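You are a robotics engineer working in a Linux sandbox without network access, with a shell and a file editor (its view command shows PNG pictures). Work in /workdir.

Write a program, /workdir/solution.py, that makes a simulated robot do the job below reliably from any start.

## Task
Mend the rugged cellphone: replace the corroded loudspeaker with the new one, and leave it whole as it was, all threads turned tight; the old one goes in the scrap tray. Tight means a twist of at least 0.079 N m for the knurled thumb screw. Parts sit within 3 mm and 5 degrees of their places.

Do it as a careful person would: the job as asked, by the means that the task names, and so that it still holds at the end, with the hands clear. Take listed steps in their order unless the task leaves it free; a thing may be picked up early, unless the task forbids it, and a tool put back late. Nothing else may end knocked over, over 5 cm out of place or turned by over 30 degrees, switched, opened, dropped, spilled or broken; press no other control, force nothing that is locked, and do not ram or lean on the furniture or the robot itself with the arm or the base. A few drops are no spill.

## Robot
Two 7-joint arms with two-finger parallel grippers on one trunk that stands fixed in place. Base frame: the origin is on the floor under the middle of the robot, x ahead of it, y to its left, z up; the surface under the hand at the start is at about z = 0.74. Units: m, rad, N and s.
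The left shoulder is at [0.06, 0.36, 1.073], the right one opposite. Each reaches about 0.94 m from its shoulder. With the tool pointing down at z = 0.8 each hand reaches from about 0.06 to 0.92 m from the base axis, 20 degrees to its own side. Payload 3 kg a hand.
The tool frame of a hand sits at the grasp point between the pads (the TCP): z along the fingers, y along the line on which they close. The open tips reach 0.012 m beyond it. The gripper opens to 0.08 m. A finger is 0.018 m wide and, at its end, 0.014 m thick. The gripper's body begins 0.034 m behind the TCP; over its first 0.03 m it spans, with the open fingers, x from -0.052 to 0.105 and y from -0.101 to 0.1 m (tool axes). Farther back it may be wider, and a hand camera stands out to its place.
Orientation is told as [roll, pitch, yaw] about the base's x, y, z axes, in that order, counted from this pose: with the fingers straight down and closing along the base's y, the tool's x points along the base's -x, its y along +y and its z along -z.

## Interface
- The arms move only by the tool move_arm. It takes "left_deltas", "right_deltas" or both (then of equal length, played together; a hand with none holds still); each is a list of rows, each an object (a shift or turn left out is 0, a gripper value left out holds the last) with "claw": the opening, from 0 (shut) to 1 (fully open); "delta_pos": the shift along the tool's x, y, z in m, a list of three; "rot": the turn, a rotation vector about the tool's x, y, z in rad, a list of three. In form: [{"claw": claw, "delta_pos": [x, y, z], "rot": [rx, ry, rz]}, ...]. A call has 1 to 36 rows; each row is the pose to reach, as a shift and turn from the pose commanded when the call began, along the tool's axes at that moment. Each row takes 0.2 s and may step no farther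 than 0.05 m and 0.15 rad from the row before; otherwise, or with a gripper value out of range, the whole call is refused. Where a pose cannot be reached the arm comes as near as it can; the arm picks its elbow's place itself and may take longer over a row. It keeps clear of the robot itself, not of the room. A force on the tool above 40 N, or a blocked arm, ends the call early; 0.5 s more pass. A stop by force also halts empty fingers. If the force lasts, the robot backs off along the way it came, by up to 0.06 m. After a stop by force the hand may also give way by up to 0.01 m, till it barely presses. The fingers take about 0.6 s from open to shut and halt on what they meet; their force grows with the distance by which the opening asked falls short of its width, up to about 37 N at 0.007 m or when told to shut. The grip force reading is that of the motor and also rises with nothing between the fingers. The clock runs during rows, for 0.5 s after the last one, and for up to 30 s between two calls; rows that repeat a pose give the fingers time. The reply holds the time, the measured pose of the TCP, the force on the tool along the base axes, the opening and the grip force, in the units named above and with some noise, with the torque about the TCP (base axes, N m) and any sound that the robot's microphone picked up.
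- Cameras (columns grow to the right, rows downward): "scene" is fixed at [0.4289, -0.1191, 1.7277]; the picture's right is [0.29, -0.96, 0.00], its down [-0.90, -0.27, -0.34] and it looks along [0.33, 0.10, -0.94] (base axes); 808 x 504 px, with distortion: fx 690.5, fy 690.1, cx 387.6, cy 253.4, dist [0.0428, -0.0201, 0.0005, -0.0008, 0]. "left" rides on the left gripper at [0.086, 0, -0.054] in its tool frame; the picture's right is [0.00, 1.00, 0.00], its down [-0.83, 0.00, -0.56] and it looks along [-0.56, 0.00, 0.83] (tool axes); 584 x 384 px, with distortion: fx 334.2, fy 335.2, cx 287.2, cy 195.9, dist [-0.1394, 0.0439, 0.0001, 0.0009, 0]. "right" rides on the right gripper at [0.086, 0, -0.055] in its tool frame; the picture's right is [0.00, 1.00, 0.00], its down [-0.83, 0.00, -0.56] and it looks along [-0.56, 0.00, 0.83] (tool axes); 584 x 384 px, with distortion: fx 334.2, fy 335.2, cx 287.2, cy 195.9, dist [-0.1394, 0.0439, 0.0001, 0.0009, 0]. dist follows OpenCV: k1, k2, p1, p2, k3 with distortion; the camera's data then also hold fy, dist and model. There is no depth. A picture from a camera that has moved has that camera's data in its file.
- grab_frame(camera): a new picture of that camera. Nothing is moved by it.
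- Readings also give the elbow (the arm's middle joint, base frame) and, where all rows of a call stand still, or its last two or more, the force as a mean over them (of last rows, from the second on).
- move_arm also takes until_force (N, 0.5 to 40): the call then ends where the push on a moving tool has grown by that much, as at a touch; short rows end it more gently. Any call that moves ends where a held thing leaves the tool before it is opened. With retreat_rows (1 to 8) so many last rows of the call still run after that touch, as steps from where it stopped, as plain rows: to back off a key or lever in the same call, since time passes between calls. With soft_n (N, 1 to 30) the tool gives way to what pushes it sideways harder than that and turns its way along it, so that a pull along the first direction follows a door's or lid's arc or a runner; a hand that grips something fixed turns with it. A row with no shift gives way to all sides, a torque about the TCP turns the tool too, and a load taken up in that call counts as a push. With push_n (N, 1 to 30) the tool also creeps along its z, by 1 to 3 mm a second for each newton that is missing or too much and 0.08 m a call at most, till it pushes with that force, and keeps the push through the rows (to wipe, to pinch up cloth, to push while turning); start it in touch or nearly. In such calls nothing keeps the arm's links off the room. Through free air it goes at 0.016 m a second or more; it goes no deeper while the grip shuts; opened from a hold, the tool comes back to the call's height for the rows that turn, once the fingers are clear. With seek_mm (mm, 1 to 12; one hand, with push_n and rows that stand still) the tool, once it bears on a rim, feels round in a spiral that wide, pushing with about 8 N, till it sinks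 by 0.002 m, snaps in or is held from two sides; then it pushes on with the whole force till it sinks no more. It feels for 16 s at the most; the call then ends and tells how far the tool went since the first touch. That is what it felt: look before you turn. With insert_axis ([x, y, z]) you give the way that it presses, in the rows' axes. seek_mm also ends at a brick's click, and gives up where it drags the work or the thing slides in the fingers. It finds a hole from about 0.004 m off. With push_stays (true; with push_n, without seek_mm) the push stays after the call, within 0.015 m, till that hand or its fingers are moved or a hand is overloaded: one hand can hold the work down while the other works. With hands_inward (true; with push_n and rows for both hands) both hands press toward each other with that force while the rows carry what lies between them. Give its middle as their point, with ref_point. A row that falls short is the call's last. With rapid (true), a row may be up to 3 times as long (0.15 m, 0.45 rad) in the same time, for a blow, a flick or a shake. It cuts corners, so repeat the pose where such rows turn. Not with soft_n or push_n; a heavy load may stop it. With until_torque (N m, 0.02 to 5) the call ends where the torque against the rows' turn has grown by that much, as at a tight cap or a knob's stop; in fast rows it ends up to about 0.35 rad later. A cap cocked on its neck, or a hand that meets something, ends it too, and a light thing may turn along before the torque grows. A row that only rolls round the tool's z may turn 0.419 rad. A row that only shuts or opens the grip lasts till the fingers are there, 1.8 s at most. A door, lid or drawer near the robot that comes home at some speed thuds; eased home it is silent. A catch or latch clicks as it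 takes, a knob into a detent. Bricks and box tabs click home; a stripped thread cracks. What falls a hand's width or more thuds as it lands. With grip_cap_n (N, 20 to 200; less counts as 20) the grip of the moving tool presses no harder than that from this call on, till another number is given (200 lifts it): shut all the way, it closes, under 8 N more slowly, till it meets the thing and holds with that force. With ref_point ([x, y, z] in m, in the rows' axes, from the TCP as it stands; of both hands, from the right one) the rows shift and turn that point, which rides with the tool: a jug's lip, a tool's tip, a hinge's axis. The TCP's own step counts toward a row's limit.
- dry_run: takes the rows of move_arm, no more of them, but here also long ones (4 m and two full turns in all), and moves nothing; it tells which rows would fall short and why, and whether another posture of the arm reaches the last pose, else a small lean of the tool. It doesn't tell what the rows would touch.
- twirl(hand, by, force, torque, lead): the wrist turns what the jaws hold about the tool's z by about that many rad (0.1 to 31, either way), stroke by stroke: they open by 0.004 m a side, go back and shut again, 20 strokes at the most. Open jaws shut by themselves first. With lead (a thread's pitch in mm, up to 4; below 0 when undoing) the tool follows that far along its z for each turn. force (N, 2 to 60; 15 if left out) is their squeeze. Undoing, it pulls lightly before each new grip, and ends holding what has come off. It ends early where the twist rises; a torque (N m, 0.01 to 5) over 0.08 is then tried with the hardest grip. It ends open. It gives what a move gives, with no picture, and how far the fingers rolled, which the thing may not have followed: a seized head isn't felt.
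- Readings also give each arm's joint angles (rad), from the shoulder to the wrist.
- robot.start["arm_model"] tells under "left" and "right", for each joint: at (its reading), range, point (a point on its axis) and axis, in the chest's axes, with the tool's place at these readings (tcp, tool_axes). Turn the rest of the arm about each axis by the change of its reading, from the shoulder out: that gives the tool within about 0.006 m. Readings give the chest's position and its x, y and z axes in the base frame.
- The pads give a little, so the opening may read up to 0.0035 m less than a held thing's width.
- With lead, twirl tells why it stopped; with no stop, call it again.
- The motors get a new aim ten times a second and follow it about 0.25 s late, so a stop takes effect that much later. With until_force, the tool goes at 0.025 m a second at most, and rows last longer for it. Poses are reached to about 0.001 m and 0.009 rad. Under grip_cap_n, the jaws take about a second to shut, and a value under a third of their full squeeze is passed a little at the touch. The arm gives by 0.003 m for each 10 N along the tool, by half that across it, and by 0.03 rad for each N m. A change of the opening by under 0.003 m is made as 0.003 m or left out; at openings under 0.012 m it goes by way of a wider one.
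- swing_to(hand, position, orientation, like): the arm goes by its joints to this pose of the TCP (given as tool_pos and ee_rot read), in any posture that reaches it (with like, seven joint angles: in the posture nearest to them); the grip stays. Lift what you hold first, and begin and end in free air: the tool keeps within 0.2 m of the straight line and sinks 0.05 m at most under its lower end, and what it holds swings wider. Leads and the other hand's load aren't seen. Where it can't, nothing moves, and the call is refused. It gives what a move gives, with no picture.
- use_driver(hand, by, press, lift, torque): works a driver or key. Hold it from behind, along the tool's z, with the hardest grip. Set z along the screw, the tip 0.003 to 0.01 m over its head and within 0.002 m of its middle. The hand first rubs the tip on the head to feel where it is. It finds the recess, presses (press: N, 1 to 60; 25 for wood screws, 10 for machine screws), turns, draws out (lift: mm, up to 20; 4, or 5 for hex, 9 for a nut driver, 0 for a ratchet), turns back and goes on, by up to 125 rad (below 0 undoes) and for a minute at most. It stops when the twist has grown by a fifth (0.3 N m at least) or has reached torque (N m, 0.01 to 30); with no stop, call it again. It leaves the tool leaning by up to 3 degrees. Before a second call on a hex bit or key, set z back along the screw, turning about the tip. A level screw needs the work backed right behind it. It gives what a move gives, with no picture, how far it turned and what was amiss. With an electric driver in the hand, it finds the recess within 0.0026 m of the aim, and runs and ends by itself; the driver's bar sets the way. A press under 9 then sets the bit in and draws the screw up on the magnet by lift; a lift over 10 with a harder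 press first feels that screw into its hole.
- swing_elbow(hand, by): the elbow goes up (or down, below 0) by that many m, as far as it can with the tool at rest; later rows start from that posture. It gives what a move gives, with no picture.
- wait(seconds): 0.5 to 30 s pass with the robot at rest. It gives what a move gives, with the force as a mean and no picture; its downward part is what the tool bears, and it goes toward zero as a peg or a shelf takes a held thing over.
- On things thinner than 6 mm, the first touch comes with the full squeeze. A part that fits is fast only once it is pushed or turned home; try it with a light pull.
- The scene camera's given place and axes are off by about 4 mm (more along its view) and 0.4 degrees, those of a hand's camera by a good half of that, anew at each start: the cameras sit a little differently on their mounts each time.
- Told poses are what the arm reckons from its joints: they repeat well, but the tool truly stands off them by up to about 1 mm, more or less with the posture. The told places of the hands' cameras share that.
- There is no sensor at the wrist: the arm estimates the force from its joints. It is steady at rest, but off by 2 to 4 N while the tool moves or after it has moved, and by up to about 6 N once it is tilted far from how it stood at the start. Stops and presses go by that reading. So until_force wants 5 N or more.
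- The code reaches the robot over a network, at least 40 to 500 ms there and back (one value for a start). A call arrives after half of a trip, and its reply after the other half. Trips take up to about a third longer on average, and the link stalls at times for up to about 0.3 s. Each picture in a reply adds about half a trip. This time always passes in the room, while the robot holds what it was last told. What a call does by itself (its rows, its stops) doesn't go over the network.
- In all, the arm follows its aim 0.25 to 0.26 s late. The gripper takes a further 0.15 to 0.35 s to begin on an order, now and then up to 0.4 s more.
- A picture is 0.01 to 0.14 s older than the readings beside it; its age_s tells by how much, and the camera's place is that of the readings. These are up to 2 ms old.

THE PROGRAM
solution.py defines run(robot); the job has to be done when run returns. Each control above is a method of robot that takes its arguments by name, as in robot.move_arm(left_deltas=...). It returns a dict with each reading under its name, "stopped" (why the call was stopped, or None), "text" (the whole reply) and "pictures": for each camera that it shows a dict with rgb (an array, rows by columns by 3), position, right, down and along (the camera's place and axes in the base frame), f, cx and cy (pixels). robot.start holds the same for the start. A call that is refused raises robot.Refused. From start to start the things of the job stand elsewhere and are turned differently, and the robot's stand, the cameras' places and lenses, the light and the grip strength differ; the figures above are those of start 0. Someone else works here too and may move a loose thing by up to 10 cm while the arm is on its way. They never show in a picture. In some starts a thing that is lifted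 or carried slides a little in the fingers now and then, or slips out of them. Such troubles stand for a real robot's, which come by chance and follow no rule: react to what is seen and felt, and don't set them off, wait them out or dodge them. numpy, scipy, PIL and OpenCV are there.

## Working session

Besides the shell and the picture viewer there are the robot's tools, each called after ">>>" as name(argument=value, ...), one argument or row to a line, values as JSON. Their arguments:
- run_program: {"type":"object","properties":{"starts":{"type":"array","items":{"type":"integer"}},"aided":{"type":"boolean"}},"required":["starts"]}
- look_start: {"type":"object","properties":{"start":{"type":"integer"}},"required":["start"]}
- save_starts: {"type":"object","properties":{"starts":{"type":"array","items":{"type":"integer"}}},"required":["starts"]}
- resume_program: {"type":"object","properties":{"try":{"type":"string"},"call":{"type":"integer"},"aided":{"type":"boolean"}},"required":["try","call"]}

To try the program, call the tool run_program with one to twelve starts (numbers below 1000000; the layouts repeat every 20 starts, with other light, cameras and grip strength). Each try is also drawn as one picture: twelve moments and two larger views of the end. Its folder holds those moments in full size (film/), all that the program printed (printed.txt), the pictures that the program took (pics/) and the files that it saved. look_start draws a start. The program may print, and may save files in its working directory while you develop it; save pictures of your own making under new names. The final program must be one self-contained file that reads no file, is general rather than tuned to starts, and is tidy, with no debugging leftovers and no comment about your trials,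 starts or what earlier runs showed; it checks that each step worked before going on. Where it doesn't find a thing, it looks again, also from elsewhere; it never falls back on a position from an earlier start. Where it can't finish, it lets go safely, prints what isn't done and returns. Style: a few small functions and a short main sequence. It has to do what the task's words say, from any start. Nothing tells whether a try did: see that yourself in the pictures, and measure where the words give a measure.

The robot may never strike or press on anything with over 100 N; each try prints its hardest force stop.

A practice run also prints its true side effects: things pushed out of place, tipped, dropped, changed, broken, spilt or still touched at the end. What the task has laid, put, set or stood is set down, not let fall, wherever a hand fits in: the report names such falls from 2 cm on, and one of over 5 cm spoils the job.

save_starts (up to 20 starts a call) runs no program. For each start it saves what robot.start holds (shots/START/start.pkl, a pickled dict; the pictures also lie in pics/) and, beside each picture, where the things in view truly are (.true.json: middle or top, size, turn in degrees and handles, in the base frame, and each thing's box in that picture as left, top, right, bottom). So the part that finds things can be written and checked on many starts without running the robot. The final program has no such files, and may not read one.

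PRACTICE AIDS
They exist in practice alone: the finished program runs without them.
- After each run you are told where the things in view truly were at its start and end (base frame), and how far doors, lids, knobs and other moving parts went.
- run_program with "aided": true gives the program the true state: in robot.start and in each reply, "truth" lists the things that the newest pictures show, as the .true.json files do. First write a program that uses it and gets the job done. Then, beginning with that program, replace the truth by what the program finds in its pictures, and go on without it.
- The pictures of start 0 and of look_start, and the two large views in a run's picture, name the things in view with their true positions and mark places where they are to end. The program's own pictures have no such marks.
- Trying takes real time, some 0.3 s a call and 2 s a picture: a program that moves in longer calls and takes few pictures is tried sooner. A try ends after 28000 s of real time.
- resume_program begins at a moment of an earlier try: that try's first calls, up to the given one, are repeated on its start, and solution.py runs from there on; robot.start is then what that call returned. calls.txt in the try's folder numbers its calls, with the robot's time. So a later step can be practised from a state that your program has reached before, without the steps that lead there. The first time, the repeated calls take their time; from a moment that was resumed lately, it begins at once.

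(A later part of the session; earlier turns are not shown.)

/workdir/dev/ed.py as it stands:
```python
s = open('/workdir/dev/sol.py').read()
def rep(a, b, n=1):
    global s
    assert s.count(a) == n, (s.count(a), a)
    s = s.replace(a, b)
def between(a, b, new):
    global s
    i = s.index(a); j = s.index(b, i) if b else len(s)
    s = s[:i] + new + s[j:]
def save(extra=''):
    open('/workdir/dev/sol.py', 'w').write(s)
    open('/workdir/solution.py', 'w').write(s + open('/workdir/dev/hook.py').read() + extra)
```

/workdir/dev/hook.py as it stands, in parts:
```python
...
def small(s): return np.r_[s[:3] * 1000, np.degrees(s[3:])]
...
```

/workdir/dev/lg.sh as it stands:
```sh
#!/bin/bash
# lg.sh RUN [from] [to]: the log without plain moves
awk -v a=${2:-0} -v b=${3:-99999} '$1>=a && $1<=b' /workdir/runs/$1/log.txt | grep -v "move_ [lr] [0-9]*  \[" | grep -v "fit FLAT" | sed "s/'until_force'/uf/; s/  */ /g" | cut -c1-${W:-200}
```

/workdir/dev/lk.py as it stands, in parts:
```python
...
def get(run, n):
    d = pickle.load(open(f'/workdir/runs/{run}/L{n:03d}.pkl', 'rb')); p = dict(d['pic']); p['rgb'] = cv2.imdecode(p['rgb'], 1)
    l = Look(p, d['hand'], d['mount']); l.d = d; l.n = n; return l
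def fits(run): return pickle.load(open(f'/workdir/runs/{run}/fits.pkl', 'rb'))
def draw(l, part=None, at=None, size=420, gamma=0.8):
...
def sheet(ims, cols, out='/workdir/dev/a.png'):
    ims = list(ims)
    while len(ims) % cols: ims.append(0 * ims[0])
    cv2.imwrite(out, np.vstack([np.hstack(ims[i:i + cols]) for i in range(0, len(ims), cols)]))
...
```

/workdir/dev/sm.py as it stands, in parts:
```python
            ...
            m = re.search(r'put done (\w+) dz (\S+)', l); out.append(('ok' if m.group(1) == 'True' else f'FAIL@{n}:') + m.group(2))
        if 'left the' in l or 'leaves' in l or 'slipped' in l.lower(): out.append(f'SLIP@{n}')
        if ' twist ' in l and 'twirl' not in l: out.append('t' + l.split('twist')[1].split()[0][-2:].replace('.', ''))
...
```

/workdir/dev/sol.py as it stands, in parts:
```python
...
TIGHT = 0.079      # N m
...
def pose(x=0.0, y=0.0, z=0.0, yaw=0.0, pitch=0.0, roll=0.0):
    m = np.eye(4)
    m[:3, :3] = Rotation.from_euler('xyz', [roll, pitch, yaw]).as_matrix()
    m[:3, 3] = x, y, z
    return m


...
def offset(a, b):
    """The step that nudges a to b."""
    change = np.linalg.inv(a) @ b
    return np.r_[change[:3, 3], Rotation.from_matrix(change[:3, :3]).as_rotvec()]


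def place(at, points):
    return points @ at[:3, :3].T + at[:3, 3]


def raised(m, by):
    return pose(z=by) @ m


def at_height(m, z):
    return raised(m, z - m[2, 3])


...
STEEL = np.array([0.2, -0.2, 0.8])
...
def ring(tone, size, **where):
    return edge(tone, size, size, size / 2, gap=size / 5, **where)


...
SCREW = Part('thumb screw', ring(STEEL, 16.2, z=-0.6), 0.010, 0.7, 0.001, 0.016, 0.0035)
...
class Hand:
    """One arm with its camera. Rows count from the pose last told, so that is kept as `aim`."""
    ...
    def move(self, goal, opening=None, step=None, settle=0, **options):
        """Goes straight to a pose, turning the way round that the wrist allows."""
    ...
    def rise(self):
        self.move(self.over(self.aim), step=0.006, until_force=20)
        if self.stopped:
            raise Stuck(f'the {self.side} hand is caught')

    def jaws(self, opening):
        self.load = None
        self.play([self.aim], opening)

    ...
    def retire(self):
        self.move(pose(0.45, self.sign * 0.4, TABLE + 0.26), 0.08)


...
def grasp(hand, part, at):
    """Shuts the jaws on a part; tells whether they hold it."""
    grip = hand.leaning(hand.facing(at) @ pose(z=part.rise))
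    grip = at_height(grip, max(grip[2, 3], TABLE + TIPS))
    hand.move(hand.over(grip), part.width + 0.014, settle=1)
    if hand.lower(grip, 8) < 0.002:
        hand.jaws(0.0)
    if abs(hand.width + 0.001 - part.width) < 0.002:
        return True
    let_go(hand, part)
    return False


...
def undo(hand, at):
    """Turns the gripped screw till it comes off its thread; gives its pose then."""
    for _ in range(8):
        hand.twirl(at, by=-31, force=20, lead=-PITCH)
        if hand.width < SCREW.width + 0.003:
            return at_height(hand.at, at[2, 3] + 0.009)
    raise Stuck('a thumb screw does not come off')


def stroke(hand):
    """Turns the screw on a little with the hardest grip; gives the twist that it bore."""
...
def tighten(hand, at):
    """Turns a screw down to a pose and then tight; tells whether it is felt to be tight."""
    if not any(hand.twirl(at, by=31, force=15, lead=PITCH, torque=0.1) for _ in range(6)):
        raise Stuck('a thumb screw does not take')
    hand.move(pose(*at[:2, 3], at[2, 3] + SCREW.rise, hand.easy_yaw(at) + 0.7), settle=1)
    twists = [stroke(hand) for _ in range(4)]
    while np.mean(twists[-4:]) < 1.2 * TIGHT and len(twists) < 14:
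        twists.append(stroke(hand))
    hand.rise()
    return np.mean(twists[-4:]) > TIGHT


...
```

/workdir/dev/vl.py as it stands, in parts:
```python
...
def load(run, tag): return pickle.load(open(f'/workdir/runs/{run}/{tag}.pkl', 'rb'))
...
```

```bash
cd /workdir/dev; cat > /tmp/e.py <<'E'
import sys; sys.path.insert(0,'/workdir/dev')
from ed import *
rep("""            return at_height(hand.at, at[2, 3] + 0.009)""", """            hand.jaws(0.0)
            return raised(at, 0.009)""")
rep("""    twists = [stroke(hand) for _ in range(4)]
    while np.mean(twists[-4:]) < 1.2 * TIGHT and len(twists) < 14:
        twists.append(stroke(hand))
    hand.rise()
    return np.mean(twists[-4:]) > TIGHT""", """    twists = [stroke(hand) for _ in range(8)]
    while np.mean(twists[-5:]) < 1.2 * TIGHT and len(twists) < 18:
        twists.append(stroke(hand))
    hand.rise()
    return np.mean(twists[-5:]) > TIGHT""")
save()
E
python /tmp/e.py; sed -i "s/if 'left the' in l or 'leaves' in l or 'slipped' in l.lower()/if 'left the tool' in l/" sm.py
```

```text
(no output)
```

>>> run_program(
  starts=[40,41,42,43,46,47,48,49,50,52,53,54],
  aided=true,
)

```text
start 40: the program ran to its end; ended at 1281 s after 412 calls; force stops 0; side effects: none; picture: runs/022_start40/film.png
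truly, at the start (base frame, m): new loudspeaker middle [0.803, -0.219, 0.755], turned -98.0 degrees; yellow rear shell middle [0.708, 0.01, 0.771], turned -90.0 degrees; knurled thumb screw middle [0.708, 0.065, 0.782], turned -90.0 degrees; knurled thumb screw middle [0.708, -0.045, 0.782], turned -90.0 degrees; scrap tray top [0.638, -0.23, 0.744], turned -90.0 degrees; scrap tray middle [0.638, -0.23, 0.751], turned -90.0 degrees; rugged cellphone middle [0.708, 0.01, 0.766], turned -90.0 degrees; screw stand middle [0.788, 0.21, 0.746], turned -90.0 degrees; spare part rest middle [0.803, -0.219, 0.746], turned -98.0 degrees
truly, at the end (base frame, m): yellow rear shell middle [0.708, 0.01, 0.771], turned -90.0 degrees; knurled thumb screw middle [0.708, 0.065, 0.782], turned -133.0 degrees; knurled thumb screw middle [0.708, -0.045, 0.782], turned -138.0 degrees; corroded loudspeaker middle [0.638, -0.23, 0.747], turned 0.0 degrees; scrap tray top [0.638, -0.23, 0.744], turned -90.0 degrees; black thumb nut middle [0.603, 0.586, 0.753], turned -90.0 degrees; scrap tray middle [0.638, -0.23, 0.751], turned -90.0 degrees; red clamp bar middle [0.663, 0.67, 0.757], turned -90.0 degrees
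calls 412 looks 101 t 1281.4

start 41: the program ran to its end; ended at 1371 s after 410 calls; force stops 0; side effects: none; picture: runs/022_start41/film.png
truly, at the start (base frame, m): new loudspeaker middle [0.687, -0.163, 0.755], turned -75.0 degrees; yellow rear shell middle [0.658, 0.11, 0.771], turned -90.0 degrees; knurled thumb screw middle [0.658, 0.165, 0.782], turned -90.0 degrees; knurled thumb screw middle [0.658, 0.055, 0.782], turned -90.0 degrees; scrap tray top [0.619, -0.053, 0.744], turned -173.0 degrees; spare part rest middle [0.687, -0.163, 0.746], turned -75.0 degrees; scrap tray middle [0.619, -0.053, 0.751], turned -173.0 degrees; rugged cellphone middle [0.658, 0.11, 0.766], turned -90.0 degrees; screw stand middle [0.738, 0.31, 0.746], turned -90.0 degrees; leaflet middle [0.943, 0.007, 0.873], turned -86.0 degrees
truly, at the end (base frame, m): yellow rear shell middle [0.658, 0.11, 0.771], turned -90.0 degrees; knurled thumb screw middle [0.658, 0.165, 0.782], turned -135.0 degrees; knurled thumb screw middle [0.658, 0.055, 0.782], turned -113.0 degrees; corroded loudspeaker middle [0.62, -0.054, 0.747], turned -83.0 degrees; scrap tray top [0.619, -0.053, 0.744], turned -173.0 degrees; screw stand middle [0.734, 0.312, 0.746], turned -91.0 degrees; spare part rest middle [0.687, -0.163, 0.746], turned -75.0 degrees; module board middle [0.653, -0.675, 0.746], turned -90.0 degrees; rugged cellphone middle [0.658, 0.11, 0.766], turned -90.0 degrees
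calls 410 looks 101 t 1371.0

start 42: the program ran to its end; ended at 1279 s after 403 calls; force stops 0; side effects: none; picture: runs/022_start42/film.png
truly, at the start (base frame, m): new loudspeaker middle [0.62, -0.175, 0.755], turned -82.0 degrees; yellow rear shell middle [0.558, 0.01, 0.771], turned -90.0 degrees; knurled thumb screw middle [0.558, 0.065, 0.782], turned -90.0 degrees; knurled thumb screw middle [0.558, -0.045, 0.782], turned -90.0 degrees; scrap tray top [0.488, -0.23, 0.744], turned -90.0 degrees; leaflet middle [0.818, 0.089, 0.873], turned -79.0 degrees; screw stand middle [0.638, 0.21, 0.746], turned -90.0 degrees; rugged cellphone middle [0.558, 0.01, 0.766], turned -90.0 degrees; scrap tray middle [0.488, -0.23, 0.751], turned -90.0 degrees; spare part rest middle [0.62, -0.175, 0.746], turned -82.0 degrees
truly, at the end (base frame, m): yellow rear shell middle [0.558, 0.01, 0.771], turned -90.0 degrees; knurled thumb screw middle [0.558, 0.065, 0.782], turned -145.0 degrees; knurled thumb screw middle [0.558, -0.045, 0.782], turned -113.0 degrees; corroded loudspeaker middle [0.488, -0.23, 0.747], turned 0.0 degrees; scrap tray top [0.488, -0.23, 0.744], turned -90.0 degrees; scrap tray middle [0.488, -0.23, 0.751], turned -90.0 degrees; screw stand middle [0.638, 0.209, 0.746], turned -90.0 degrees; spare part rest middle [0.62, -0.175, 0.746], turned -82.0 degrees
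calls 403 looks 103 t 1278.7

start 43: the program ran to its end; ended at 1289 s after 430 calls; force stops 1, the hardest at 40 N; side effects: none; picture: runs/022_start43/film.png
truly, at the start (base frame, m): new loudspeaker middle [0.648, -0.125, 0.755], turned -96.0 degrees; yellow rear shell middle [0.608, 0.16, 0.771], turned -90.0 degrees; knurled thumb screw middle [0.608, 0.215, 0.782], turned -90.0 degrees; knurled thumb screw middle [0.608, 0.105, 0.782], turned -90.0 degrees; scrap tray top [0.549, -0.005, 0.744], turned 158.0 degrees; screw stand middle [0.688, 0.36, 0.746], turned -90.0 degrees; rugged cellphone middle [0.608, 0.16, 0.766], turned -90.0 degrees; spare part rest middle [0.648, -0.125, 0.746], turned -96.0 degrees; scrap tray middle [0.549, -0.005, 0.751], turned 158.0 degrees; leaflet middle [0.894, 0.053, 0.873], turned -78.0 degrees
truly, at the end (base frame, m): yellow rear shell middle [0.608, 0.16, 0.771], turned -90.0 degrees; knurled thumb screw middle [0.608, 0.215, 0.782], turned -133.0 degrees; knurled thumb screw middle [0.608, 0.105, 0.782], turned -146.0 degrees; corroded loudspeaker middle [0.549, -0.006, 0.747], turned -112.0 degrees; scrap tray top [0.549, -0.005, 0.744], turned 158.0 degrees; screw stand middle [0.688, 0.36, 0.746], turned -90.0 degrees; module board middle [0.603, -0.625, 0.746], turned -90.0 degrees; rugged cellphone middle [0.608, 0.16, 0.766], turned -90.0 degrees; black thumb nut middle [0.503, 0.736, 0.753], turned -90.0 degrees; spare part rest middle [0.648, -0.125, 0.746], turned -96.0 degrees
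calls 430 looks 101 t 1288.8

start 46: the program ran to its end; ended at 1497 s after 439 calls; force stops 0; side effects: none; picture: runs/022_start46/film.png
truly, at the start (base frame, m): new loudspeaker middle [0.666, -0.048, 0.755], turned -55.0 degrees; yellow rear shell middle [0.608, 0.11, 0.771], turned -90.0 degrees; knurled thumb screw middle [0.608, 0.165, 0.782], turned -90.0 degrees; knurled thumb screw middle [0.608, 0.055, 0.782], turned -90.0 degrees; scrap tray top [0.538, -0.037, 0.744], turned 11.0 degrees; rugged cellphone middle [0.608, 0.11, 0.766], turned -90.0 degrees; screw stand middle [0.688, 0.31, 0.746], turned -90.0 degrees; scrap tray middle [0.538, -0.037, 0.751], turned 11.0 degrees; spare part rest middle [0.666, -0.048, 0.746], turned -55.0 degrees; leaflet middle [0.882, 0.107, 0.873], turned -94.0 degrees
truly, at the end (base frame, m): yellow rear shell middle [0.608, 0.11, 0.771], turned -90.0 degrees; knurled thumb screw middle [0.608, 0.165, 0.782], turned -133.0 degrees; knurled thumb screw middle [0.608, 0.055, 0.782], turned -140.0 degrees; corroded loudspeaker middle [0.539, -0.037, 0.747], turned -78.0 degrees; scrap tray top [0.538, -0.037, 0.744], turned 11.0 degrees; screw stand middle [0.685, 0.319, 0.746], turned -86.0 degrees; module board middle [0.603, -0.675, 0.746], turned -90.0 degrees; rugged cellphone middle [0.608, 0.11, 0.766], turned -90.0 degrees
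calls 439 looks 110 t 1496.2

start 47: the program ran to its end; ended at 1301 s after 456 calls; force stops 0; side effects: none; picture: runs/022_start47/film.png
truly, at the start (base frame, m): new loudspeaker middle [0.518, -0.182, 0.755], turned -75.0 degrees; yellow rear shell middle [0.558, 0.11, 0.771], turned -90.0 degrees; knurled thumb screw middle [0.558, 0.165, 0.782], turned -90.0 degrees; knurled thumb screw middle [0.558, 0.055, 0.782], turned -90.0 degrees; scrap tray top [0.513, -0.048, 0.744], turned -167.0 degrees; spare part rest middle [0.518, -0.182, 0.746], turned -75.0 degrees; rugged cellphone middle [0.558, 0.11, 0.766], turned -90.0 degrees; screw stand middle [0.638, 0.31, 0.746], turned -90.0 degrees; scrap tray middle [0.513, -0.048, 0.751], turned -167.0 degrees; leaflet middle [0.852, 0.096, 0.873], turned -106.0 degrees
truly, at the end (base frame, m): yellow rear shell middle [0.558, 0.11, 0.771], turned -90.0 degrees; knurled thumb screw middle [0.558, 0.165, 0.782], turned -140.0 degrees; knurled thumb screw middle [0.558, 0.055, 0.782], turned -128.0 degrees; corroded loudspeaker middle [0.513, -0.049, 0.747], turned -77.0 degrees; scrap tray top [0.513, -0.048, 0.744], turned -167.0 degrees; screw stand middle [0.639, 0.31, 0.746], turned -90.0 degrees; spare part rest middle [0.518, -0.182, 0.746], turned -75.0 degrees; module board middle [0.553, -0.675, 0.746], turned -90.0 degrees; rugged cellphone middle [0.558, 0.11, 0.766], turned -90.0 degrees; scrap tray middle [0.513, -0.048, 0.751], turned -167.0 degrees
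calls 456 looks 101 t 1301.3

start 48: the program ran to its end; ended at 1132 s after 390 calls; force stops 0; side effects: rugged body was pushed out of place; picture: runs/022_start48/film.png
truly, at the start (base frame, m): new loudspeaker middle [0.635, -0.104, 0.755], turned -95.0 degrees; yellow rear shell middle [0.608, 0.06, 0.771], turned -90.0 degrees; knurled thumb screw middle [0.608, 0.115, 0.782], turned -90.0 degrees; knurled thumb screw middle [0.608, 0.005, 0.782], turned -90.0 degrees; scrap tray top [0.538, -0.18, 0.744], turned -90.0 degrees; screw stand middle [0.688, 0.26, 0.746], turned -90.0 degrees; rugged cellphone middle [0.608, 0.06, 0.766], turned -90.0 degrees; scrap tray middle [0.538, -0.18, 0.751], turned -90.0 degrees; leaflet middle [0.904, 0.094, 0.873], turned -93.0 degrees; spare part rest middle [0.635, -0.104, 0.746], turned -95.0 degrees
truly, at the end (base frame, m): yellow rear shell middle [0.506, 0.118, 0.766], turned -38.0 degrees; knurled thumb screw middle [0.462, 0.151, 0.772], turned -84.0 degrees; knurled thumb screw middle [0.548, 0.084, 0.785], turned -143.0 degrees; corroded loudspeaker middle [0.538, -0.18, 0.747], turned 180.0 degrees; scrap tray top [0.538, -0.18, 0.744], turned -90.0 degrees; scrap tray middle [0.538, -0.18, 0.751], turned -90.0 degrees; screw stand middle [0.688, 0.259, 0.746], turned -90.0 degrees; rugged cellphone middle [0.507, 0.118, 0.76], turned -38.0 degrees; red clamp bar middle [0.563, 0.72, 0.757], turned -90.0 degrees; black thumb nut middle [0.503, 0.748, 0.753], turned -90.0 degrees; spare part rest middle [0.635, -0.104, 0.746], turned -95.0 degrees; red clamp bar middle [0.618, 0.72, 0.757], turned -90.0 degrees; clamp rest middle [0.603, 0.72, 0.746], turned -90.0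 degrees; module board middle [0.603, -0.725, 0.746], turned -90.0 degrees
Stopped, as the rear shell is nowhere to be seen. Not done: turn the lower screw tight
calls 390 looks 108 t 1131.7

start 49: the program ran to its end; ended at 1179 s after 410 calls; force stops 0; side effects: rugged body was pushed out of place; picture: runs/022_start49/film.png
truly, at the start (base frame, m): new loudspeaker middle [0.7, -0.186, 0.755], turned -89.0 degrees; yellow rear shell middle [0.608, 0.06, 0.771], turned -90.0 degrees; knurled thumb screw middle [0.608, 0.115, 0.782], turned -90.0 degrees; knurled thumb screw middle [0.608, 0.005, 0.782], turned -90.0 degrees; scrap tray top [0.578, -0.123, 0.744], turned -97.0 degrees; spare part rest middle [0.7, -0.186, 0.746], turned -89.0 degrees; scrap tray middle [0.578, -0.123, 0.751], turned -97.0 degrees; screw stand middle [0.688, 0.26, 0.746], turned -90.0 degrees; rugged cellphone middle [0.608, 0.06, 0.766], turned -90.0 degrees; leaflet middle [0.883, 0.137, 0.873], turned -85.0 degrees
truly, at the end (base frame, m): yellow rear shell middle [0.501, 0.12, 0.765], turned -36.0 degrees; knurled thumb screw middle [0.456, 0.152, 0.772], turned -90.0 degrees; knurled thumb screw middle [0.545, 0.088, 0.785], turned -116.0 degrees; corroded loudspeaker middle [0.578, -0.123, 0.747], turned -7.0 degrees; scrap tray top [0.578, -0.123, 0.744], turned -97.0 degrees; screw stand middle [0.69, 0.261, 0.746], turned -90.0 degrees; scrap tray middle [0.578, -0.123, 0.751], turned -97.0 degrees; spare part rest middle [0.7, -0.186, 0.746], turned -89.0 degrees; clamp rest middle [0.603, 0.72, 0.746], turned -90.0 degrees; module board middle [0.603, -0.725, 0.746], turned -90.0 degrees
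Stopped, as the rear shell is nowhere to be seen. Not done: turn the lower screw tight
calls 410 looks 104 t 1178.9

start 50: the program ran to its end; ended at 1404 s after 442 calls; force stops 0; side effects: none; picture: runs/022_start50/film.png
truly, at the start (base frame, m): new loudspeaker middle [0.752, -0.025, 0.755], turned -57.0 degrees; yellow rear shell middle [0.608, 0.11, 0.771], turned -90.0 degrees; knurled thumb screw middle [0.608, 0.165, 0.782], turned -90.0 degrees; knurled thumb screw middle [0.608, 0.055, 0.782], turned -90.0 degrees; scrap tray top [0.538, -0.13, 0.744], turned -90.0 degrees; scrap tray middle [0.538, -0.13, 0.751], turned -90.0 degrees; screw stand middle [0.688, 0.31, 0.746], turned -90.0 degrees; rugged cellphone middle [0.608, 0.11, 0.766], turned -90.0 degrees; spare part rest middle [0.752, -0.025, 0.746], turned -57.0 degrees
truly, at the end (base frame, m): yellow rear shell middle [0.608, 0.11, 0.771], turned -90.0 degrees; knurled thumb screw middle [0.608, 0.165, 0.782], turned -140.0 degrees; knurled thumb screw middle [0.608, 0.055, 0.782], turned -132.0 degrees; corroded loudspeaker middle [0.538, -0.13, 0.747], turned 0.0 degrees; scrap tray top [0.538, -0.13, 0.744], turned -90.0 degrees; screw stand middle [0.689, 0.311, 0.746], turned -90.0 degrees; scrap tray middle [0.538, -0.13, 0.751], turned -90.0 degrees; module board middle [0.603, -0.675, 0.746], turned -90.0 degrees; rugged cellphone middle [0.608, 0.11, 0.766], turned -90.0 degrees
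A thumb screw is as tight as the fingers can turn it, which may not be enough.
calls 442 looks 101 t 1403.6

start 52: the program ran to its end; ended at 1321 s after 404 calls; force stops 0; side effects: none; picture: runs/022_start52/film.png
truly, at the start (base frame, m): new loudspeaker middle [0.694, -0.214, 0.755], turned -61.0 degrees; yellow rear shell middle [0.658, 0.06, 0.771], turned -90.0 degrees; knurled thumb screw middle [0.658, 0.115, 0.782], turned -90.0 degrees; knurled thumb screw middle [0.658, 0.005, 0.782], turned -90.0 degrees; scrap tray top [0.588, -0.18, 0.744], turned -90.0 degrees; scrap tray middle [0.588, -0.18, 0.751], turned -90.0 degrees; spare part rest middle [0.694, -0.214, 0.746], turned -61.0 degrees; rugged cellphone middle [0.658, 0.06, 0.766], turned -90.0 degrees; screw stand middle [0.738, 0.26, 0.746], turned -90.0 degrees; leaflet middle [0.962, -0.067, 0.873], turned -108.0 degrees
truly, at the end (base frame, m): yellow rear shell middle [0.658, 0.06, 0.771], turned -90.0 degrees; knurled thumb screw middle [0.658, 0.115, 0.782], turned -137.0 degrees; knurled thumb screw middle [0.658, 0.005, 0.782], turned -117.0 degrees; corroded loudspeaker middle [0.589, -0.18, 0.747], turned 0.0 degrees; scrap tray top [0.588, -0.18, 0.744], turned -90.0 degrees; black thumb nut middle [0.553, 0.636, 0.753], turned -90.0 degrees; scrap tray middle [0.588, -0.18, 0.751], turned -90.0 degrees; spare part rest middle [0.694, -0.214, 0.746], turned -61.0 degrees; screw stand middle [0.738, 0.262, 0.746], turned -88.0 degrees
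calls 404 looks 101 t 1320.9

start 53: the program ran to its end; ended at 288 s after 63 calls; force stops 0; side effects: none; picture: runs/022_start53/film.png
truly, at the start (base frame, m): new loudspeaker middle [0.692, -0.131, 0.755], turned -94.0 degrees; yellow rear shell middle [0.608, 0.11, 0.771], turned -90.0 degrees; knurled thumb screw middle [0.608, 0.165, 0.782], turned -90.0 degrees; knurled thumb screw middle [0.608, 0.055, 0.782], turned -90.0 degrees; scrap tray top [0.561, -0.072, 0.744], turned -133.0 degrees; screw stand middle [0.688, 0.31, 0.746], turned -90.0 degrees; rugged cellphone middle [0.608, 0.11, 0.766], turned -90.0 degrees; scrap tray middle [0.561, -0.072, 0.751], turned -133.0 degrees; spare part rest middle [0.692, -0.131, 0.746], turned -94.0 degrees; leaflet middle [0.893, 0.043, 0.873], turned -79.0 degrees
truly, at the end (base frame, m): new loudspeaker middle [0.692, -0.131, 0.755], turned -94.0 degrees; yellow rear shell middle [0.608, 0.11, 0.771], turned -90.0 degrees; knurled thumb screw middle [0.688, 0.31, 0.752], turned -100.0 degrees; knurled thumb screw middle [0.608, 0.055, 0.782], turned -90.0 degrees; scrap tray top [0.561, -0.072, 0.744], turned -133.0 degrees; screw stand middle [0.688, 0.31, 0.746], turned -90.0 degrees; module board middle [0.603, -0.675, 0.746], turned -90.0 degrees; rugged cellphone middle [0.608, 0.11, 0.766], turned -90.0 degrees; scrap tray middle [0.561, -0.072, 0.751], turned -133.0 degrees; spare part rest middle [0.692, -0.131, 0.746], turned -94.0 degrees
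Stopped, as . Not done: take out the upper screw; take out the lower screw; take off the rear shell; take off the battery; take off the inner frame; scrap the old loudspeaker; fit the new loudspeaker; put back the inner frame; put back the battery; put back the rear shell; turn the upper screw tight; turn the lower screw tight
calls 63 looks 23 t 288.1

start 54: the program ran to its end; ended at 620 s after 147 calls; force stops 0; side effects: rugged chassis is still touched; picture: runs/022_start54/film.png
truly, at the start (base frame, m): new loudspeaker middle [0.753, -0.029, 0.755], turned -109.0 degrees; yellow rear shell middle [0.608, 0.06, 0.771], turned -90.0 degrees; knurled thumb screw middle [0.608, 0.115, 0.782], turned -90.0 degrees; knurled thumb screw middle [0.608, 0.005, 0.782], turned -90.0 degrees; scrap tray top [0.56, -0.104, 0.744], turned -170.0 degrees; scrap tray middle [0.56, -0.104, 0.751], turned -170.0 degrees; rugged cellphone middle [0.608, 0.06, 0.766], turned -90.0 degrees; spare part rest middle [0.753, -0.029, 0.746], turned -109.0 degrees; screw stand middle [0.688, 0.26, 0.746], turned -90.0 degrees; leaflet middle [0.934, 0.002, 0.873], turned -84.0 degrees
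truly, at the end (base frame, m): new loudspeaker middle [0.753, -0.029, 0.755], turned -109.0 degrees; grey inner frame middle [0.549, 0.137, 0.752], turned -96.0 degrees; yellow rear shell middle [0.484, 0.06, 0.75], turned -90.0 degrees; knurled thumb screw middle [0.688, 0.284, 0.753], turned -98.0 degrees; corroded loudspeaker middle [0.608, 0.033, 0.764], turned -90.0 degrees; scrap tray top [0.56, -0.104, 0.744], turned -170.0 degrees; rugged cellphone middle [0.608, 0.06, 0.766], turned -90.0 degrees; screw stand middle [0.688, 0.26, 0.746], turned -90.0 degrees; scrap tray middle [0.56, -0.104, 0.751], turned -170.0 degrees; spare part rest middle [0.753, -0.029, 0.746], turned -109.0 degrees; leaflet middle [0.934, 0.002, 0.873], turned -84.0 degrees; module board middle [0.603, -0.725, 0.746], turned -90.0 degrees
Stopped, as the left arm was stopped: stopped in row 6 (left hand): the held thing left the tool; the commanded pose is now the measured one. Not done: take off the inner frame; scrap the old loudspeaker; fit the new loudspeaker; put back the inner frame; put back the battery; put back the rear shell; turn the upper screw tight; turn the lower screw tight
 "solution.py", line 803, in run
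    try: _run(Spy(robot))
         ~~~~^^^^^^^^^^^^
  File "solution.py", line 716, in run
    hand.lower(at_height(hand.aim, TABLE + TIPS))
    ~~~~~~~~~~^^^^^^^^^^^^^^^^^^^^^^^^^^^^^^^^^^^
  File "solution.py", line 390, in lower
    self.move(goal, step=0.002, until_force=force)
    ~~~~~~~~~^^^^^^^^^^^^^^^^^^^^^^^^^^^^^^^^^^^^^
  File "solution.py", line 379, in move
    self.play(path[first:first + 25], opening, **options)
    ~~~~~~~~~^^^^^^^^^^^^^^^^^^^^^^^^^^^^^^^^^^^^^^^^^^^^
  File "solution.py", line 369, in play
    raise Slipped
<run_path>.Slipped

calls 147 looks 45 t 619.6
```

```bash
cd /workdir; python dev/sm.py 022
```

```text
022_start40 g40 |0 |1 seek[-1.4,0.1,-6.7] ok-0.9 |2 seek[-1.4,0.3,-6.5] ok0.1 |3 ok0.7 |4 ok-0.0 |5 ok0.3 |6 ok0.3 |7 ok0.7 |8 seek[-1.0,1.0,0.1] ok0.0 |9 ok-0.4 |10 ok0.3 |11 ok-0.6 t09 t06 t04 t03 t09 t09 t12 t17 |12 ok-0.5 t05 t03 t1 t08 t08 t06 t1 t15 t07 t09 t13
022_start41 g33 |0 |1 seek[-1.8,-0.2,-6.6] ok-0.0 |2 seek[-4.4,2.0,-1.0] ok-0.4 |3 ok-0.2 |4 ok-0.4 |5 ok0.3 |6 ok-0.2 |7 seek[-1.2,-0.2,0.2] ok0.6 |8 seek[-1.2,0.7,0.1] ok-0.1 |9 low@233:frame=0.77 ok-0.4 |10 ok0.2 |11 ok-0.4 t06 t06 t04 t07 t05 t1 t15 t09 t06 t09 |12 ok-0.8 t05 t06 t08 t08 t08 t11 t1 t15
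022_start42 g45 |0 |1 ok0.4 |2 ok0.5 |3 ok0.4 |4 ok-0.4 |5 ok0.6 |6 ok-0.0 |7 seek[0.0,-0.6,-1.6] ok0.5 |8 ok0.2 |9 ok-0.5 |10 ok0.4 |11 ok-0.4 t04 t01 t0 t08 t09 t08 t12 t11 |12 ok-0.9 t11 t11 t15 t1 t1 t12 t19 t15
022_start43 g35 |0 |1 seek[-1.6,0.3,-6.5] ok0.3 |2 ok1.1 |3 ok0.1 |4 ok-0.9 |5 ok-0.2 |6 ok-0.3 |7 seek[-1.3,-1.1,-2.0] ok-0.2 |8 ok-0.4 |9 ok-0.6 |10 ok0.0 |11 low@282:shell=0.69 ok-0.6 t06 t06 t07 t05 t09 t15 t07 t09 t08 |12 ok-0.7 t05 t07 t09 t08 t14 t11 t06 t08 t05 t07 t08 t05 t11 t13 t09 t08 t09
022_start46 g32 |0 |1 seek[-0.4,6.9,-7.1] FAIL@67:-7.0 FAIL@76:-5.0 FAIL@85:-5.8 ok-1.8 |2 ok0.7 |3 ok0.2 |4 ok-0.5 |5 ok1.1 |6 ok0.0 |7 ok0.3 |8 seek[-1.2,-0.2,0.1] ok0.1 |9 ok-0.4 |10 ok0.3 |11 ok-1.0 t05 t04 t16 t08 t09 t14 t1 t11 |12 ok-1.3 t06 t05 t11 t06 t03 t1 t05 t09 t06 t14 t13 t11
022_start47 g32 |0 |1 ok0.2 |2 seek[0.0,-0.5,-6.9] ok0.2 |3 ok-0.0 |4 ok-0.6 |5 ok0.6 |6 ok-0.1 |7 ok0.1 |8 ok1.0 |9 ok-0.8 |10 ok-0.1 |11 ok-1.0 t05 t12 t05 t08 t07 t12 t09 t09 t06 t01 t09 t1 t1 t06 t07 t09 t19 |12 ok-0.8 t08 t14 t07 t08 t05 t07 t14 t06 t05 t06 t04 t1 t07 t04 t06 t1 t12 t12
022_start48 g31 |0 |1 ok0.6 |2 ok0.7 |3 ok-0.1 |4 ok-0.5 |5 ok1.1 |6 ok0.0 |7 seek[-1.3,0.1,-1.7] ok-0.2 |8 ok0.7 |9 ok-0.7 |10 ok0.1 |11 ok-0.8 t02 t07 t07 t08 t08 t15 t09 t11 |12 HELD@360:0.69[1.7,0.3,-1.1,-0.0,0.2,0.0] seek[1.5,0.1,-4.8] FAIL@366:-2.1
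     Stopped, as the rear shell is nowhere to be seen. Not done: turn the lower screw tight
022_start49 g33 |0 |1 ok0.6 |2 seek[2.3,1.7,-3.2] ok-2.6 |3 ok0.1 |4 ok-0.3 |5 low@141:frame=0.73 ok0.3 |6 ok0.1 |7 seek[0.0,0.2,-0.2] ok0.1 |8 ok-0.1 |9 ok-0.4 |10 seek[-0.9,0.8,0.0] ok-0.1 |11 ok-0.7 t08 t07 t08 t09 t12 t02 t09 t09 t11 t07 t06 t13 t06 t09 t09 t08 t12 t1 |12 seek[0.7,-0.3,-4.9] FAIL@386:-2.1
     Stopped, as the rear shell is nowhere to be seen. Not done: turn the lower screw tight
022_start50 g36 |0 |1 ok-0.3 |2 ok0.4 |3 ok0.3 |4 ok-0.8 |5 ok0.0 |6 ok-0.1 |7 ok0.4 |8 ok-0.2 |9 ok-0.5 |10 ok0.2 |11 ok-0.6 t2 t09 t06 t09 t07 t09 t14 t01 t08 t01 t11 t09 t03 t07 t08 t07 t07 t08 |12 ok-0.9 t03 t13 t07 t1 t08 t06 t03 t08 t08 t11 t15 t09
     A thumb screw is as tight as the fingers can turn it, which may not be enough.
022_start52 g35 |0 |1 seek[-0.8,2.0,-2.6] ok-2.1 |2 ok0.5 |3 ok0.3 |4 ok-0.1 |5 ok0.5 |6 ok0.0 |7 ok0.5 |8 ok0.1 low@226:frame=0.74 |9 ok-0.2 |10 ok0.2 |11 ok-0.5 t08 t07 t06 t09 t09 t08 t11 t09 t14 |12 ok-0.9 t06 t07 t06 t07 t11 t11 t1 t09
022_start53 g33 |0 |1 SLIP@61
     Stopped, as . Not done: take out the upper screw; take out the lower screw; take off the rear shell; take off the battery; take of
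022_start54 g33 |0 |1 seek[-0.6,0.3,-5.5] ok0.8 |2 ok0.5 |3 ok0.2 |4 ok0.1 |5 SLIP@146 CRASH
     Stopped, as the left arm was stopped: stopped in row 6 (left hand): the held thing left the tool; the commanded pose is now the me
```

```bash
cd /workdir; W=300 dev/lg.sh 022_start48 359 368; awk '$1>=56 && $1<=63' runs/022_start53/log.txt | sed 's/  */ /g' | cut -c1-250;  awk '$1>=142' runs/022_start54/log.txt | sed 's/  */ /g' | cut -c1-250 | head -8; cat > dev/tr.py <<'E'
"""tr.py RUN name [from]: true places of a thing over time"""
import sys, pickle
T = pickle.load(open(f'/workdir/runs/{sys.argv[1]}/truths.pkl', 'rb')); last = None
for n, t, things in T:
    cur = [(*[round(v * 1000) for v in x['centre']], x['yaw'], x['tilt']) for x in things if sys.argv[2] in x['name'] and 'centre' in x]
    if cur and cur != last and n >= int(sys.argv[3] if len(sys.argv) > 3 else 0): print(n, cur)
    last = cur or last
E
python dev/tr.py 022_start53 "knurled" 55; python dev/tr.py 022_start54 frame 140
```

```text
 360 1050.2 fit HELD thumb screw [101] [608.9 4.6 804.5 -0.7 0.3 -0.1] 0.69 step [ 1.7 0.3 -1.1 -0.0 0.2 0.0] true [607, 5, 797, -100.0, 4]
 362 1053.0 move_ l 7 {uf: 6} [615.0 5.0 802.4 -0.6 -0.2 -0.1] F [ 1.1 -1.3 -1.0] Tz -0.1 w 0.0149 g 30.2 STOP 
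 363 1054.0 move_ l 2 {uf: 20} [614.5 5.1 808.2 -0.6 -0.2 -0.1] F [ 0.9 -0.6 -1.1] Tz -0.35 w 0.0149 g 30.0 
 363 1054.0 put thumb screw grip [ 0.1 0.0 -3.4 0.0 0.3 0.0] goal [607.3 5.1 796.0 -0.6 0.0 0.0]
 365 1056.2 move_ l 6 {uf: 6} [606.4 5.1 802.2 -0.6 -0.2 -0.1] F [0.6 1.2 2.2] Tz 0.08 w 0.0149 g 30.5 STOP 
 366 1073.3 move_ l 3 {'push_n': 8, 'seek_mm': 3} [608.0 5.1 797.3 -1.0 -0.3 -0.6] F [-5.6 -5.3 8.8] Tz -0.02 w 0.0149 g 30.2 ['the left tool went since the first touch: [0.0015, 0.0001, -0.0048]']
 366 1073.3 put done False dz -2.1 true [608, 5, 787, -101.0, 0]
 367 1074.3 move_ l 2 {uf: 20} [609.0 6.6 802.4 -0.8 0.0 -0.7] F [-0.7 -3.8 -2.2] Tz -0.25 w 0.0149 g 30.0 
 56 274.8 twirl l 0 {'by': -31, 'force': 20, 'lead': -0.8} [607.3 165.9 807.0 120.5 0.4 0.0] F [ 0.5 0.1 -0.7] Tz -0.08 w 0.0145 g 18.3 STOP ['fingers rolled: -9.425', 'strokes: 4', 'stopped: it has come off its thread and is still held']
 57 276.3 move_ l 1 [607.3 165.8 806.9 120.5 0.4 0.0] F [ 0.2 0.3 -0.6] Tz -0.08 w 0.0143 g 32.5 
 58 277.3 move_ l 1 {'until_force': 20} [607.4 165.5 808.8 120.5 0.4 0.0] F [ 0.5 0.5 -1.0] Tz -0.06 w 0.0143 g 31.7 
 59 282.0 move_ l 20 [687.1 349.9 828.8 0.3 0.2 0.1] F [-0.2 -1.8 1.4] Tz -0.16 w 0.0143 g 32.7 
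 61 284.1 move_ l 5 [688.3 309.3 809.0 -0.2 -0.2 0.1] F [0.5 0.3 1.6] Tz -0.05 w 0.0 g 0.1 STOP ['stopped in row 5 (left hand): the held thing left the tool; the commanded pose is now the measured one']
 62 286.4 move_ l 8 [449.7 399.9 999.6 -0.2 -0.1 -0.1] F [0.4 1.0 0.0] Tz -0.08 w 0.0801 g 0.1 
 63 288.1 move_ r 1 [ 450.0 -400.6 1000.3 0.2 0.0 0.1] F [ 0.0 0.9 -0.1] Tz 0.06 w 0.0801 g 0.1 
 63 288.1 end; cpu 4.227693809000001
 142 605.0 move_ l 2 [607.1 59.5 808.1 -90.2 0.0 -0.1] F [-2.1 2.2 1.6] Tz -0.03 w 0.0608 g 0.0 
 143 608.5 move_ l 14 {'until_force': 8} [608.0 59.1 780.8 -90.1 0.0 -0.1] F [0.8 0.5 0.2] Tz -0.04 w 0.0608 g 0.1 
 144 610.3 move_ l 1 [608.2 59.1 780.7 -89.8 0.0 0.0] F [-1.0 1.6 0.5] Tz 0.0 w 0.0456 g 32.2 
 145 612.2 move_ l 5 {'until_force': 20} [607.6 58.9 807.5 -89.8 0.0 0.0] F [-0.7 0.2 0.0] Tz -0.1 w 0.0456 g 31.8 
 146 613.9 move_ l 10 [543.7 154.9 807.6 -89.9 -0.3 0.4] F [-1.7 0.0 0.7] Tz 0.03 w 0.0359 g 0.0 STOP ['stopped in row 6 (left hand): the held thing left the tool; the commanded pose is now the measured one']
 147 619.6 move_ l 25 {'until_force': 6} [544.0 154.6 764.8 -89.8 -0.3 0.4] F [-2.0 0.7 2.1] Tz -0.09 w 0.0 g 25.1 STOP 
 147 619.6 Traceback (most recent call last):
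 File "solution.py", line 803, in run
56 [(607, 165, 791, 25.0, 0), (608, 55, 782, -90.0, 0)]
58 [(607, 165, 793, 25.0, 0), (608, 55, 782, -90.0, 0)]
59 [(687, 350, 813, -95.0, 0), (608, 55, 782, -90.0, 0)]
61 [(688, 310, 752, -100.0, 0), (608, 55, 782, -90.0, 0)]
145 [(608, 59, 798, -90.0, 0)]
146 [(551, 136, 753, -93.0, 24)]
147 [(549, 137, 752, -96.0, 20)]
```

```bash
cd /workdir/dev; cat > t13.py <<'E'
from lk import *
import glob
ims=[]
for d in sorted(glob.glob('/workdir/runs/022*'))[:7]:
    run=d.split('/')[-1]
    for f in [f for f in fits(run) if f['kind']=='HELD' and 'screw' in f['part']][:4]:
        l=get(run,f['looks'][0]); im=draw(l,SCREW._replace(model=ring(STEEL,16,z=-0.8)[::2]),f['guess'],230); ims.append(im)
sheet(ims,7)
E
python t13.py
```

```text
(no output)
```

View /workdir/dev/a.png

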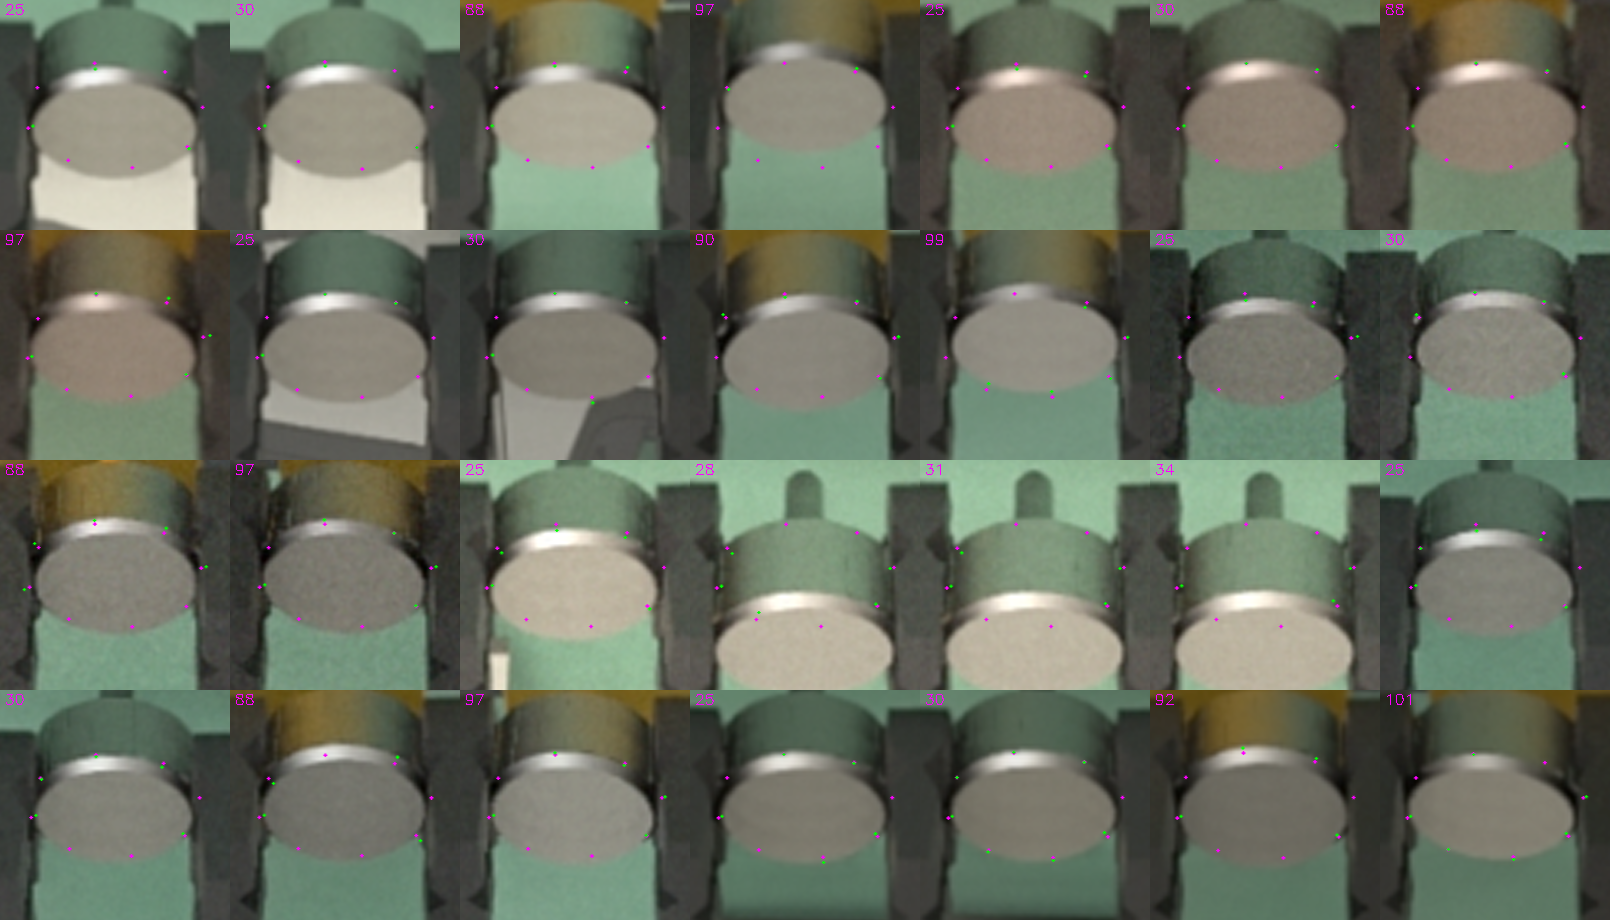

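```bash
cd /workdir; for d in runs/021* runs/022*; do echo -n "${d:5} "; grep "twirl.*'by': -31" $d/log.txt | sed 's/  */ /g; s/\[ /[/' | awk '{for(i=1;i<=NF;i++){if($i=="-0.8}"){z=$(i+3)} if($i=="w")w=$(i+1); if($i=="rolled:")r=$(i+1)}; printf "%s(%.1f)%s", z, r, (w<0.02? " w" w " | ":" ")}'; echo; done; python - <<'E'
import pickle,glob,re
# true screw centre against hand, while held over the stand or the hole
import sys; sys.path.insert(0,'dev')
from lk import *
for d in sorted(glob.glob('runs/02[12]*')):
    run=d[5:]; out=[]
    for f in [f for f in fits(run) if f['kind']=='HELD' and 'screw' in f['part']]:
        l=get(run,f['looks'][0]); t=min([t for t in l.d['truth'] if 'knurled' in t['name']],key=lambda t:np.linalg.norm(np.array(t['centre'])-l.hand[:3,3]))
        e=place(np.linalg.inv(f['guess']),np.array(t['centre']))*1000+[0,0,9]
        out.append(f"{l.n}:[{e[0]:.1f} {e[1]:.1f} {e[2]:.1f}]{t['tilt']}")
    print(run,*out)
E
```

```text
021_start25 796.0(-14.5) 798.0(-15.7) 804.1(-9.4) w0.015 | 797.2(-14.1) 800.0(-15.7) 807.9(-9.4) w0.0147 | 
021_start31 795.8(-17.5) 797.3(-15.5) 802.7(-6.3) w0.0152 | 798.4(-14.0) 803.4(-15.7) 809.7(-9.4) w0.0148 | 
022_start40 796.4(-17.3) 798.6(-15.7) 804.8(-6.3) w0.015 | 797.9(-14.0) 800.2(-15.7) 807.0(-9.4) w0.0147 | 
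022_start41 796.4(-14.5) 797.7(-15.7) 803.6(-9.4) w0.0152 | 796.3(-14.3) 799.5(-15.7) 805.1(-9.4) w0.015 | 
022_start42 797.5(-17.5) 799.1(-15.7) 804.9(-6.3) w0.0149 | 795.4(-14.1) 798.3(-15.7) 804.5(-9.4) w0.0149 | 
022_start43 796.3(-14.7) 798.0(-15.7) 804.4(-9.4) w0.015 | 797.6(-14.5) 798.7(-12.6) 805.0(-12.6) w0.015 | 
022_start46 795.8(-14.7) 798.6(-15.7) 805.3(-9.2) w0.015 | 796.8(-14.3) 798.9(-15.7) 805.2(-9.4) w0.0152 | 
022_start47 796.4(-14.7) 800.0(-15.7) 806.5(-9.4) w0.0148 | 797.5(-14.3) 800.8(-15.7) 807.1(-9.4) w0.0148 | 
022_start48 796.5(-14.5) 799.3(-15.7) 805.2(-9.4) w0.0151 | 797.0(-14.1) 799.6(-15.7) 804.9(-9.4) w0.0151 | 
022_start49 795.9(-14.5) 798.0(-15.7) 805.1(-9.4) w0.015 | 796.9(-14.1) 799.8(-15.7) 805.5(-9.4) w0.015 | 
022_start50 796.5(-14.7) 798.9(-15.5) 804.7(-9.4) w0.0148 | 796.8(-17.5) 801.3(-15.7) 807.0(-6.3) w0.0144 | 
022_start52 796.7(-14.5) 800.9(-15.5) 807.2(-9.4) w0.0146 | 799.3(-14.1) 802.5(-15.7) 808.6(-9.4) w0.0148 | 
022_start53 796.0(-14.7) 800.8(-15.7) 807.0(-9.4) w0.0145 | 
022_start54 795.9(-14.5) 798.0(-15.7) 804.1(-9.4) w0.0148 | 798.3(-14.1) 802.4(-15.7) 808.6(-9.4) w0.0144 | 
021_start25 25:[0.5 1.1 1.2]1 30:[0.3 1.4 0.8]0 92:[0.6 0.8 0.5]3 101:[0.2 1.5 0.8]3
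021_start31 25:[1.1 0.8 -0.0]0 28:[0.9 0.5 8.2]3 33:[0.6 0.4 0.4]0 97:[0.8 0.3 0.8]2 106:[0.3 0.5 0.0]2
022_start40 25:[0.8 0.8 0.5]0 30:[1.2 0.7 0.2]1 88:[0.6 0.6 0.1]3 97:[0.1 0.9 -0.8]1
022_start41 25:[0.5 -0.4 0.5]1 30:[0.2 0.2 0.6]0 88:[-0.5 0.1 0.6]0 97:[0.3 0.0 0.8]3
022_start42 25:[-0.4 0.0 0.2]0 30:[-0.1 0.5 0.6]1 90:[0.4 0.0 1.0]5 99:[0.2 0.2 -1.3]1
022_start43 25:[0.6 0.1 0.2]0 30:[0.2 0.2 0.1]1 88:[0.2 -0.1 0.8]4 97:[0.3 0.7 0.8]4
022_start46 25:[0.9 0.4 0.7]1 28:[-1.1 -0.0 7.0]1 31:[-1.5 -0.4 7.5]1 34:[-1.5 0.2 7.2]1 39:[0.2 0.3 0.8]1 97:[-0.4 -0.3 0.7]3 106:[-0.5 0.0 1.0]2
022_start47 25:[0.4 -0.3 1.1]1 30:[0.6 0.1 0.1]1 88:[-0.3 -0.4 0.7]4 97:[0.2 0.4 0.7]3
022_start48 25:[0.6 0.2 0.5]1 30:[-0.0 0.3 0.1]0 92:[1.0 0.2 0.8]4 101:[-0.2 0.7 0.4]4
022_start49 25:[-0.7 -0.3 0.6]1 30:[1.1 -0.7 0.6]0 88:[0.2 -0.3 0.2]0 97:[-0.9 -0.5 0.7]4
022_start50 25:[-0.0 -0.1 1.3]0 30:[-0.2 -0.2 0.2]1 88:[0.0 -0.2 0.7]5 97:[-0.4 0.5 0.4]2
022_start52 25:[1.5 -0.2 -0.1]0 30:[1.1 -0.6 0.9]0 88:[0.3 -0.2 0.8]2 97:[0.6 -0.1 0.3]3
022_start53
022_start54 25:[0.7 0.2 0.4]1 30:[0.6 0.8 0.6]1
```

```bash
cd /workdir/dev; cat > x1.py <<'E'
def run(robot):
    for side, pts in (('left', [(0.6, 0.16, 0), (0.75, 0.3, 0), (0.6, 0.05, -1.57), (0.7, -0.05, -1.57)]),):
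        h = Hand(robot, side); Hand(robot, 'right').retire()
        for x, y, yaw in pts:
            for mode in ('plain', 'fix', 'fix'):
                h.move(pose(x - 0.03, y + 0.04, 0.89, yaw)); g = pose(x, y, 0.87, yaw)
                h.move(g, settle=2); out = [small(offset(g, h.at))[:3]]; bias = np.zeros(3)
                for k in range(1, 6):
                    t = raised(g, -0.004 * k)
                    h.move(pose(*bias) @ t, step=0.002, until_force=6)
                    miss = h.at[:3, 3] - t[:3, 3]; out.append(miss * 1000)
                    if mode == 'fix': bias[:2] -= miss[:2]
                print(x, y, mode, *[str(o).replace(' ', ',').replace(',,', ',') for o in out])
E
cat sol.py hook.py x1.py > ../solution.py
```

```text
(no output)
```

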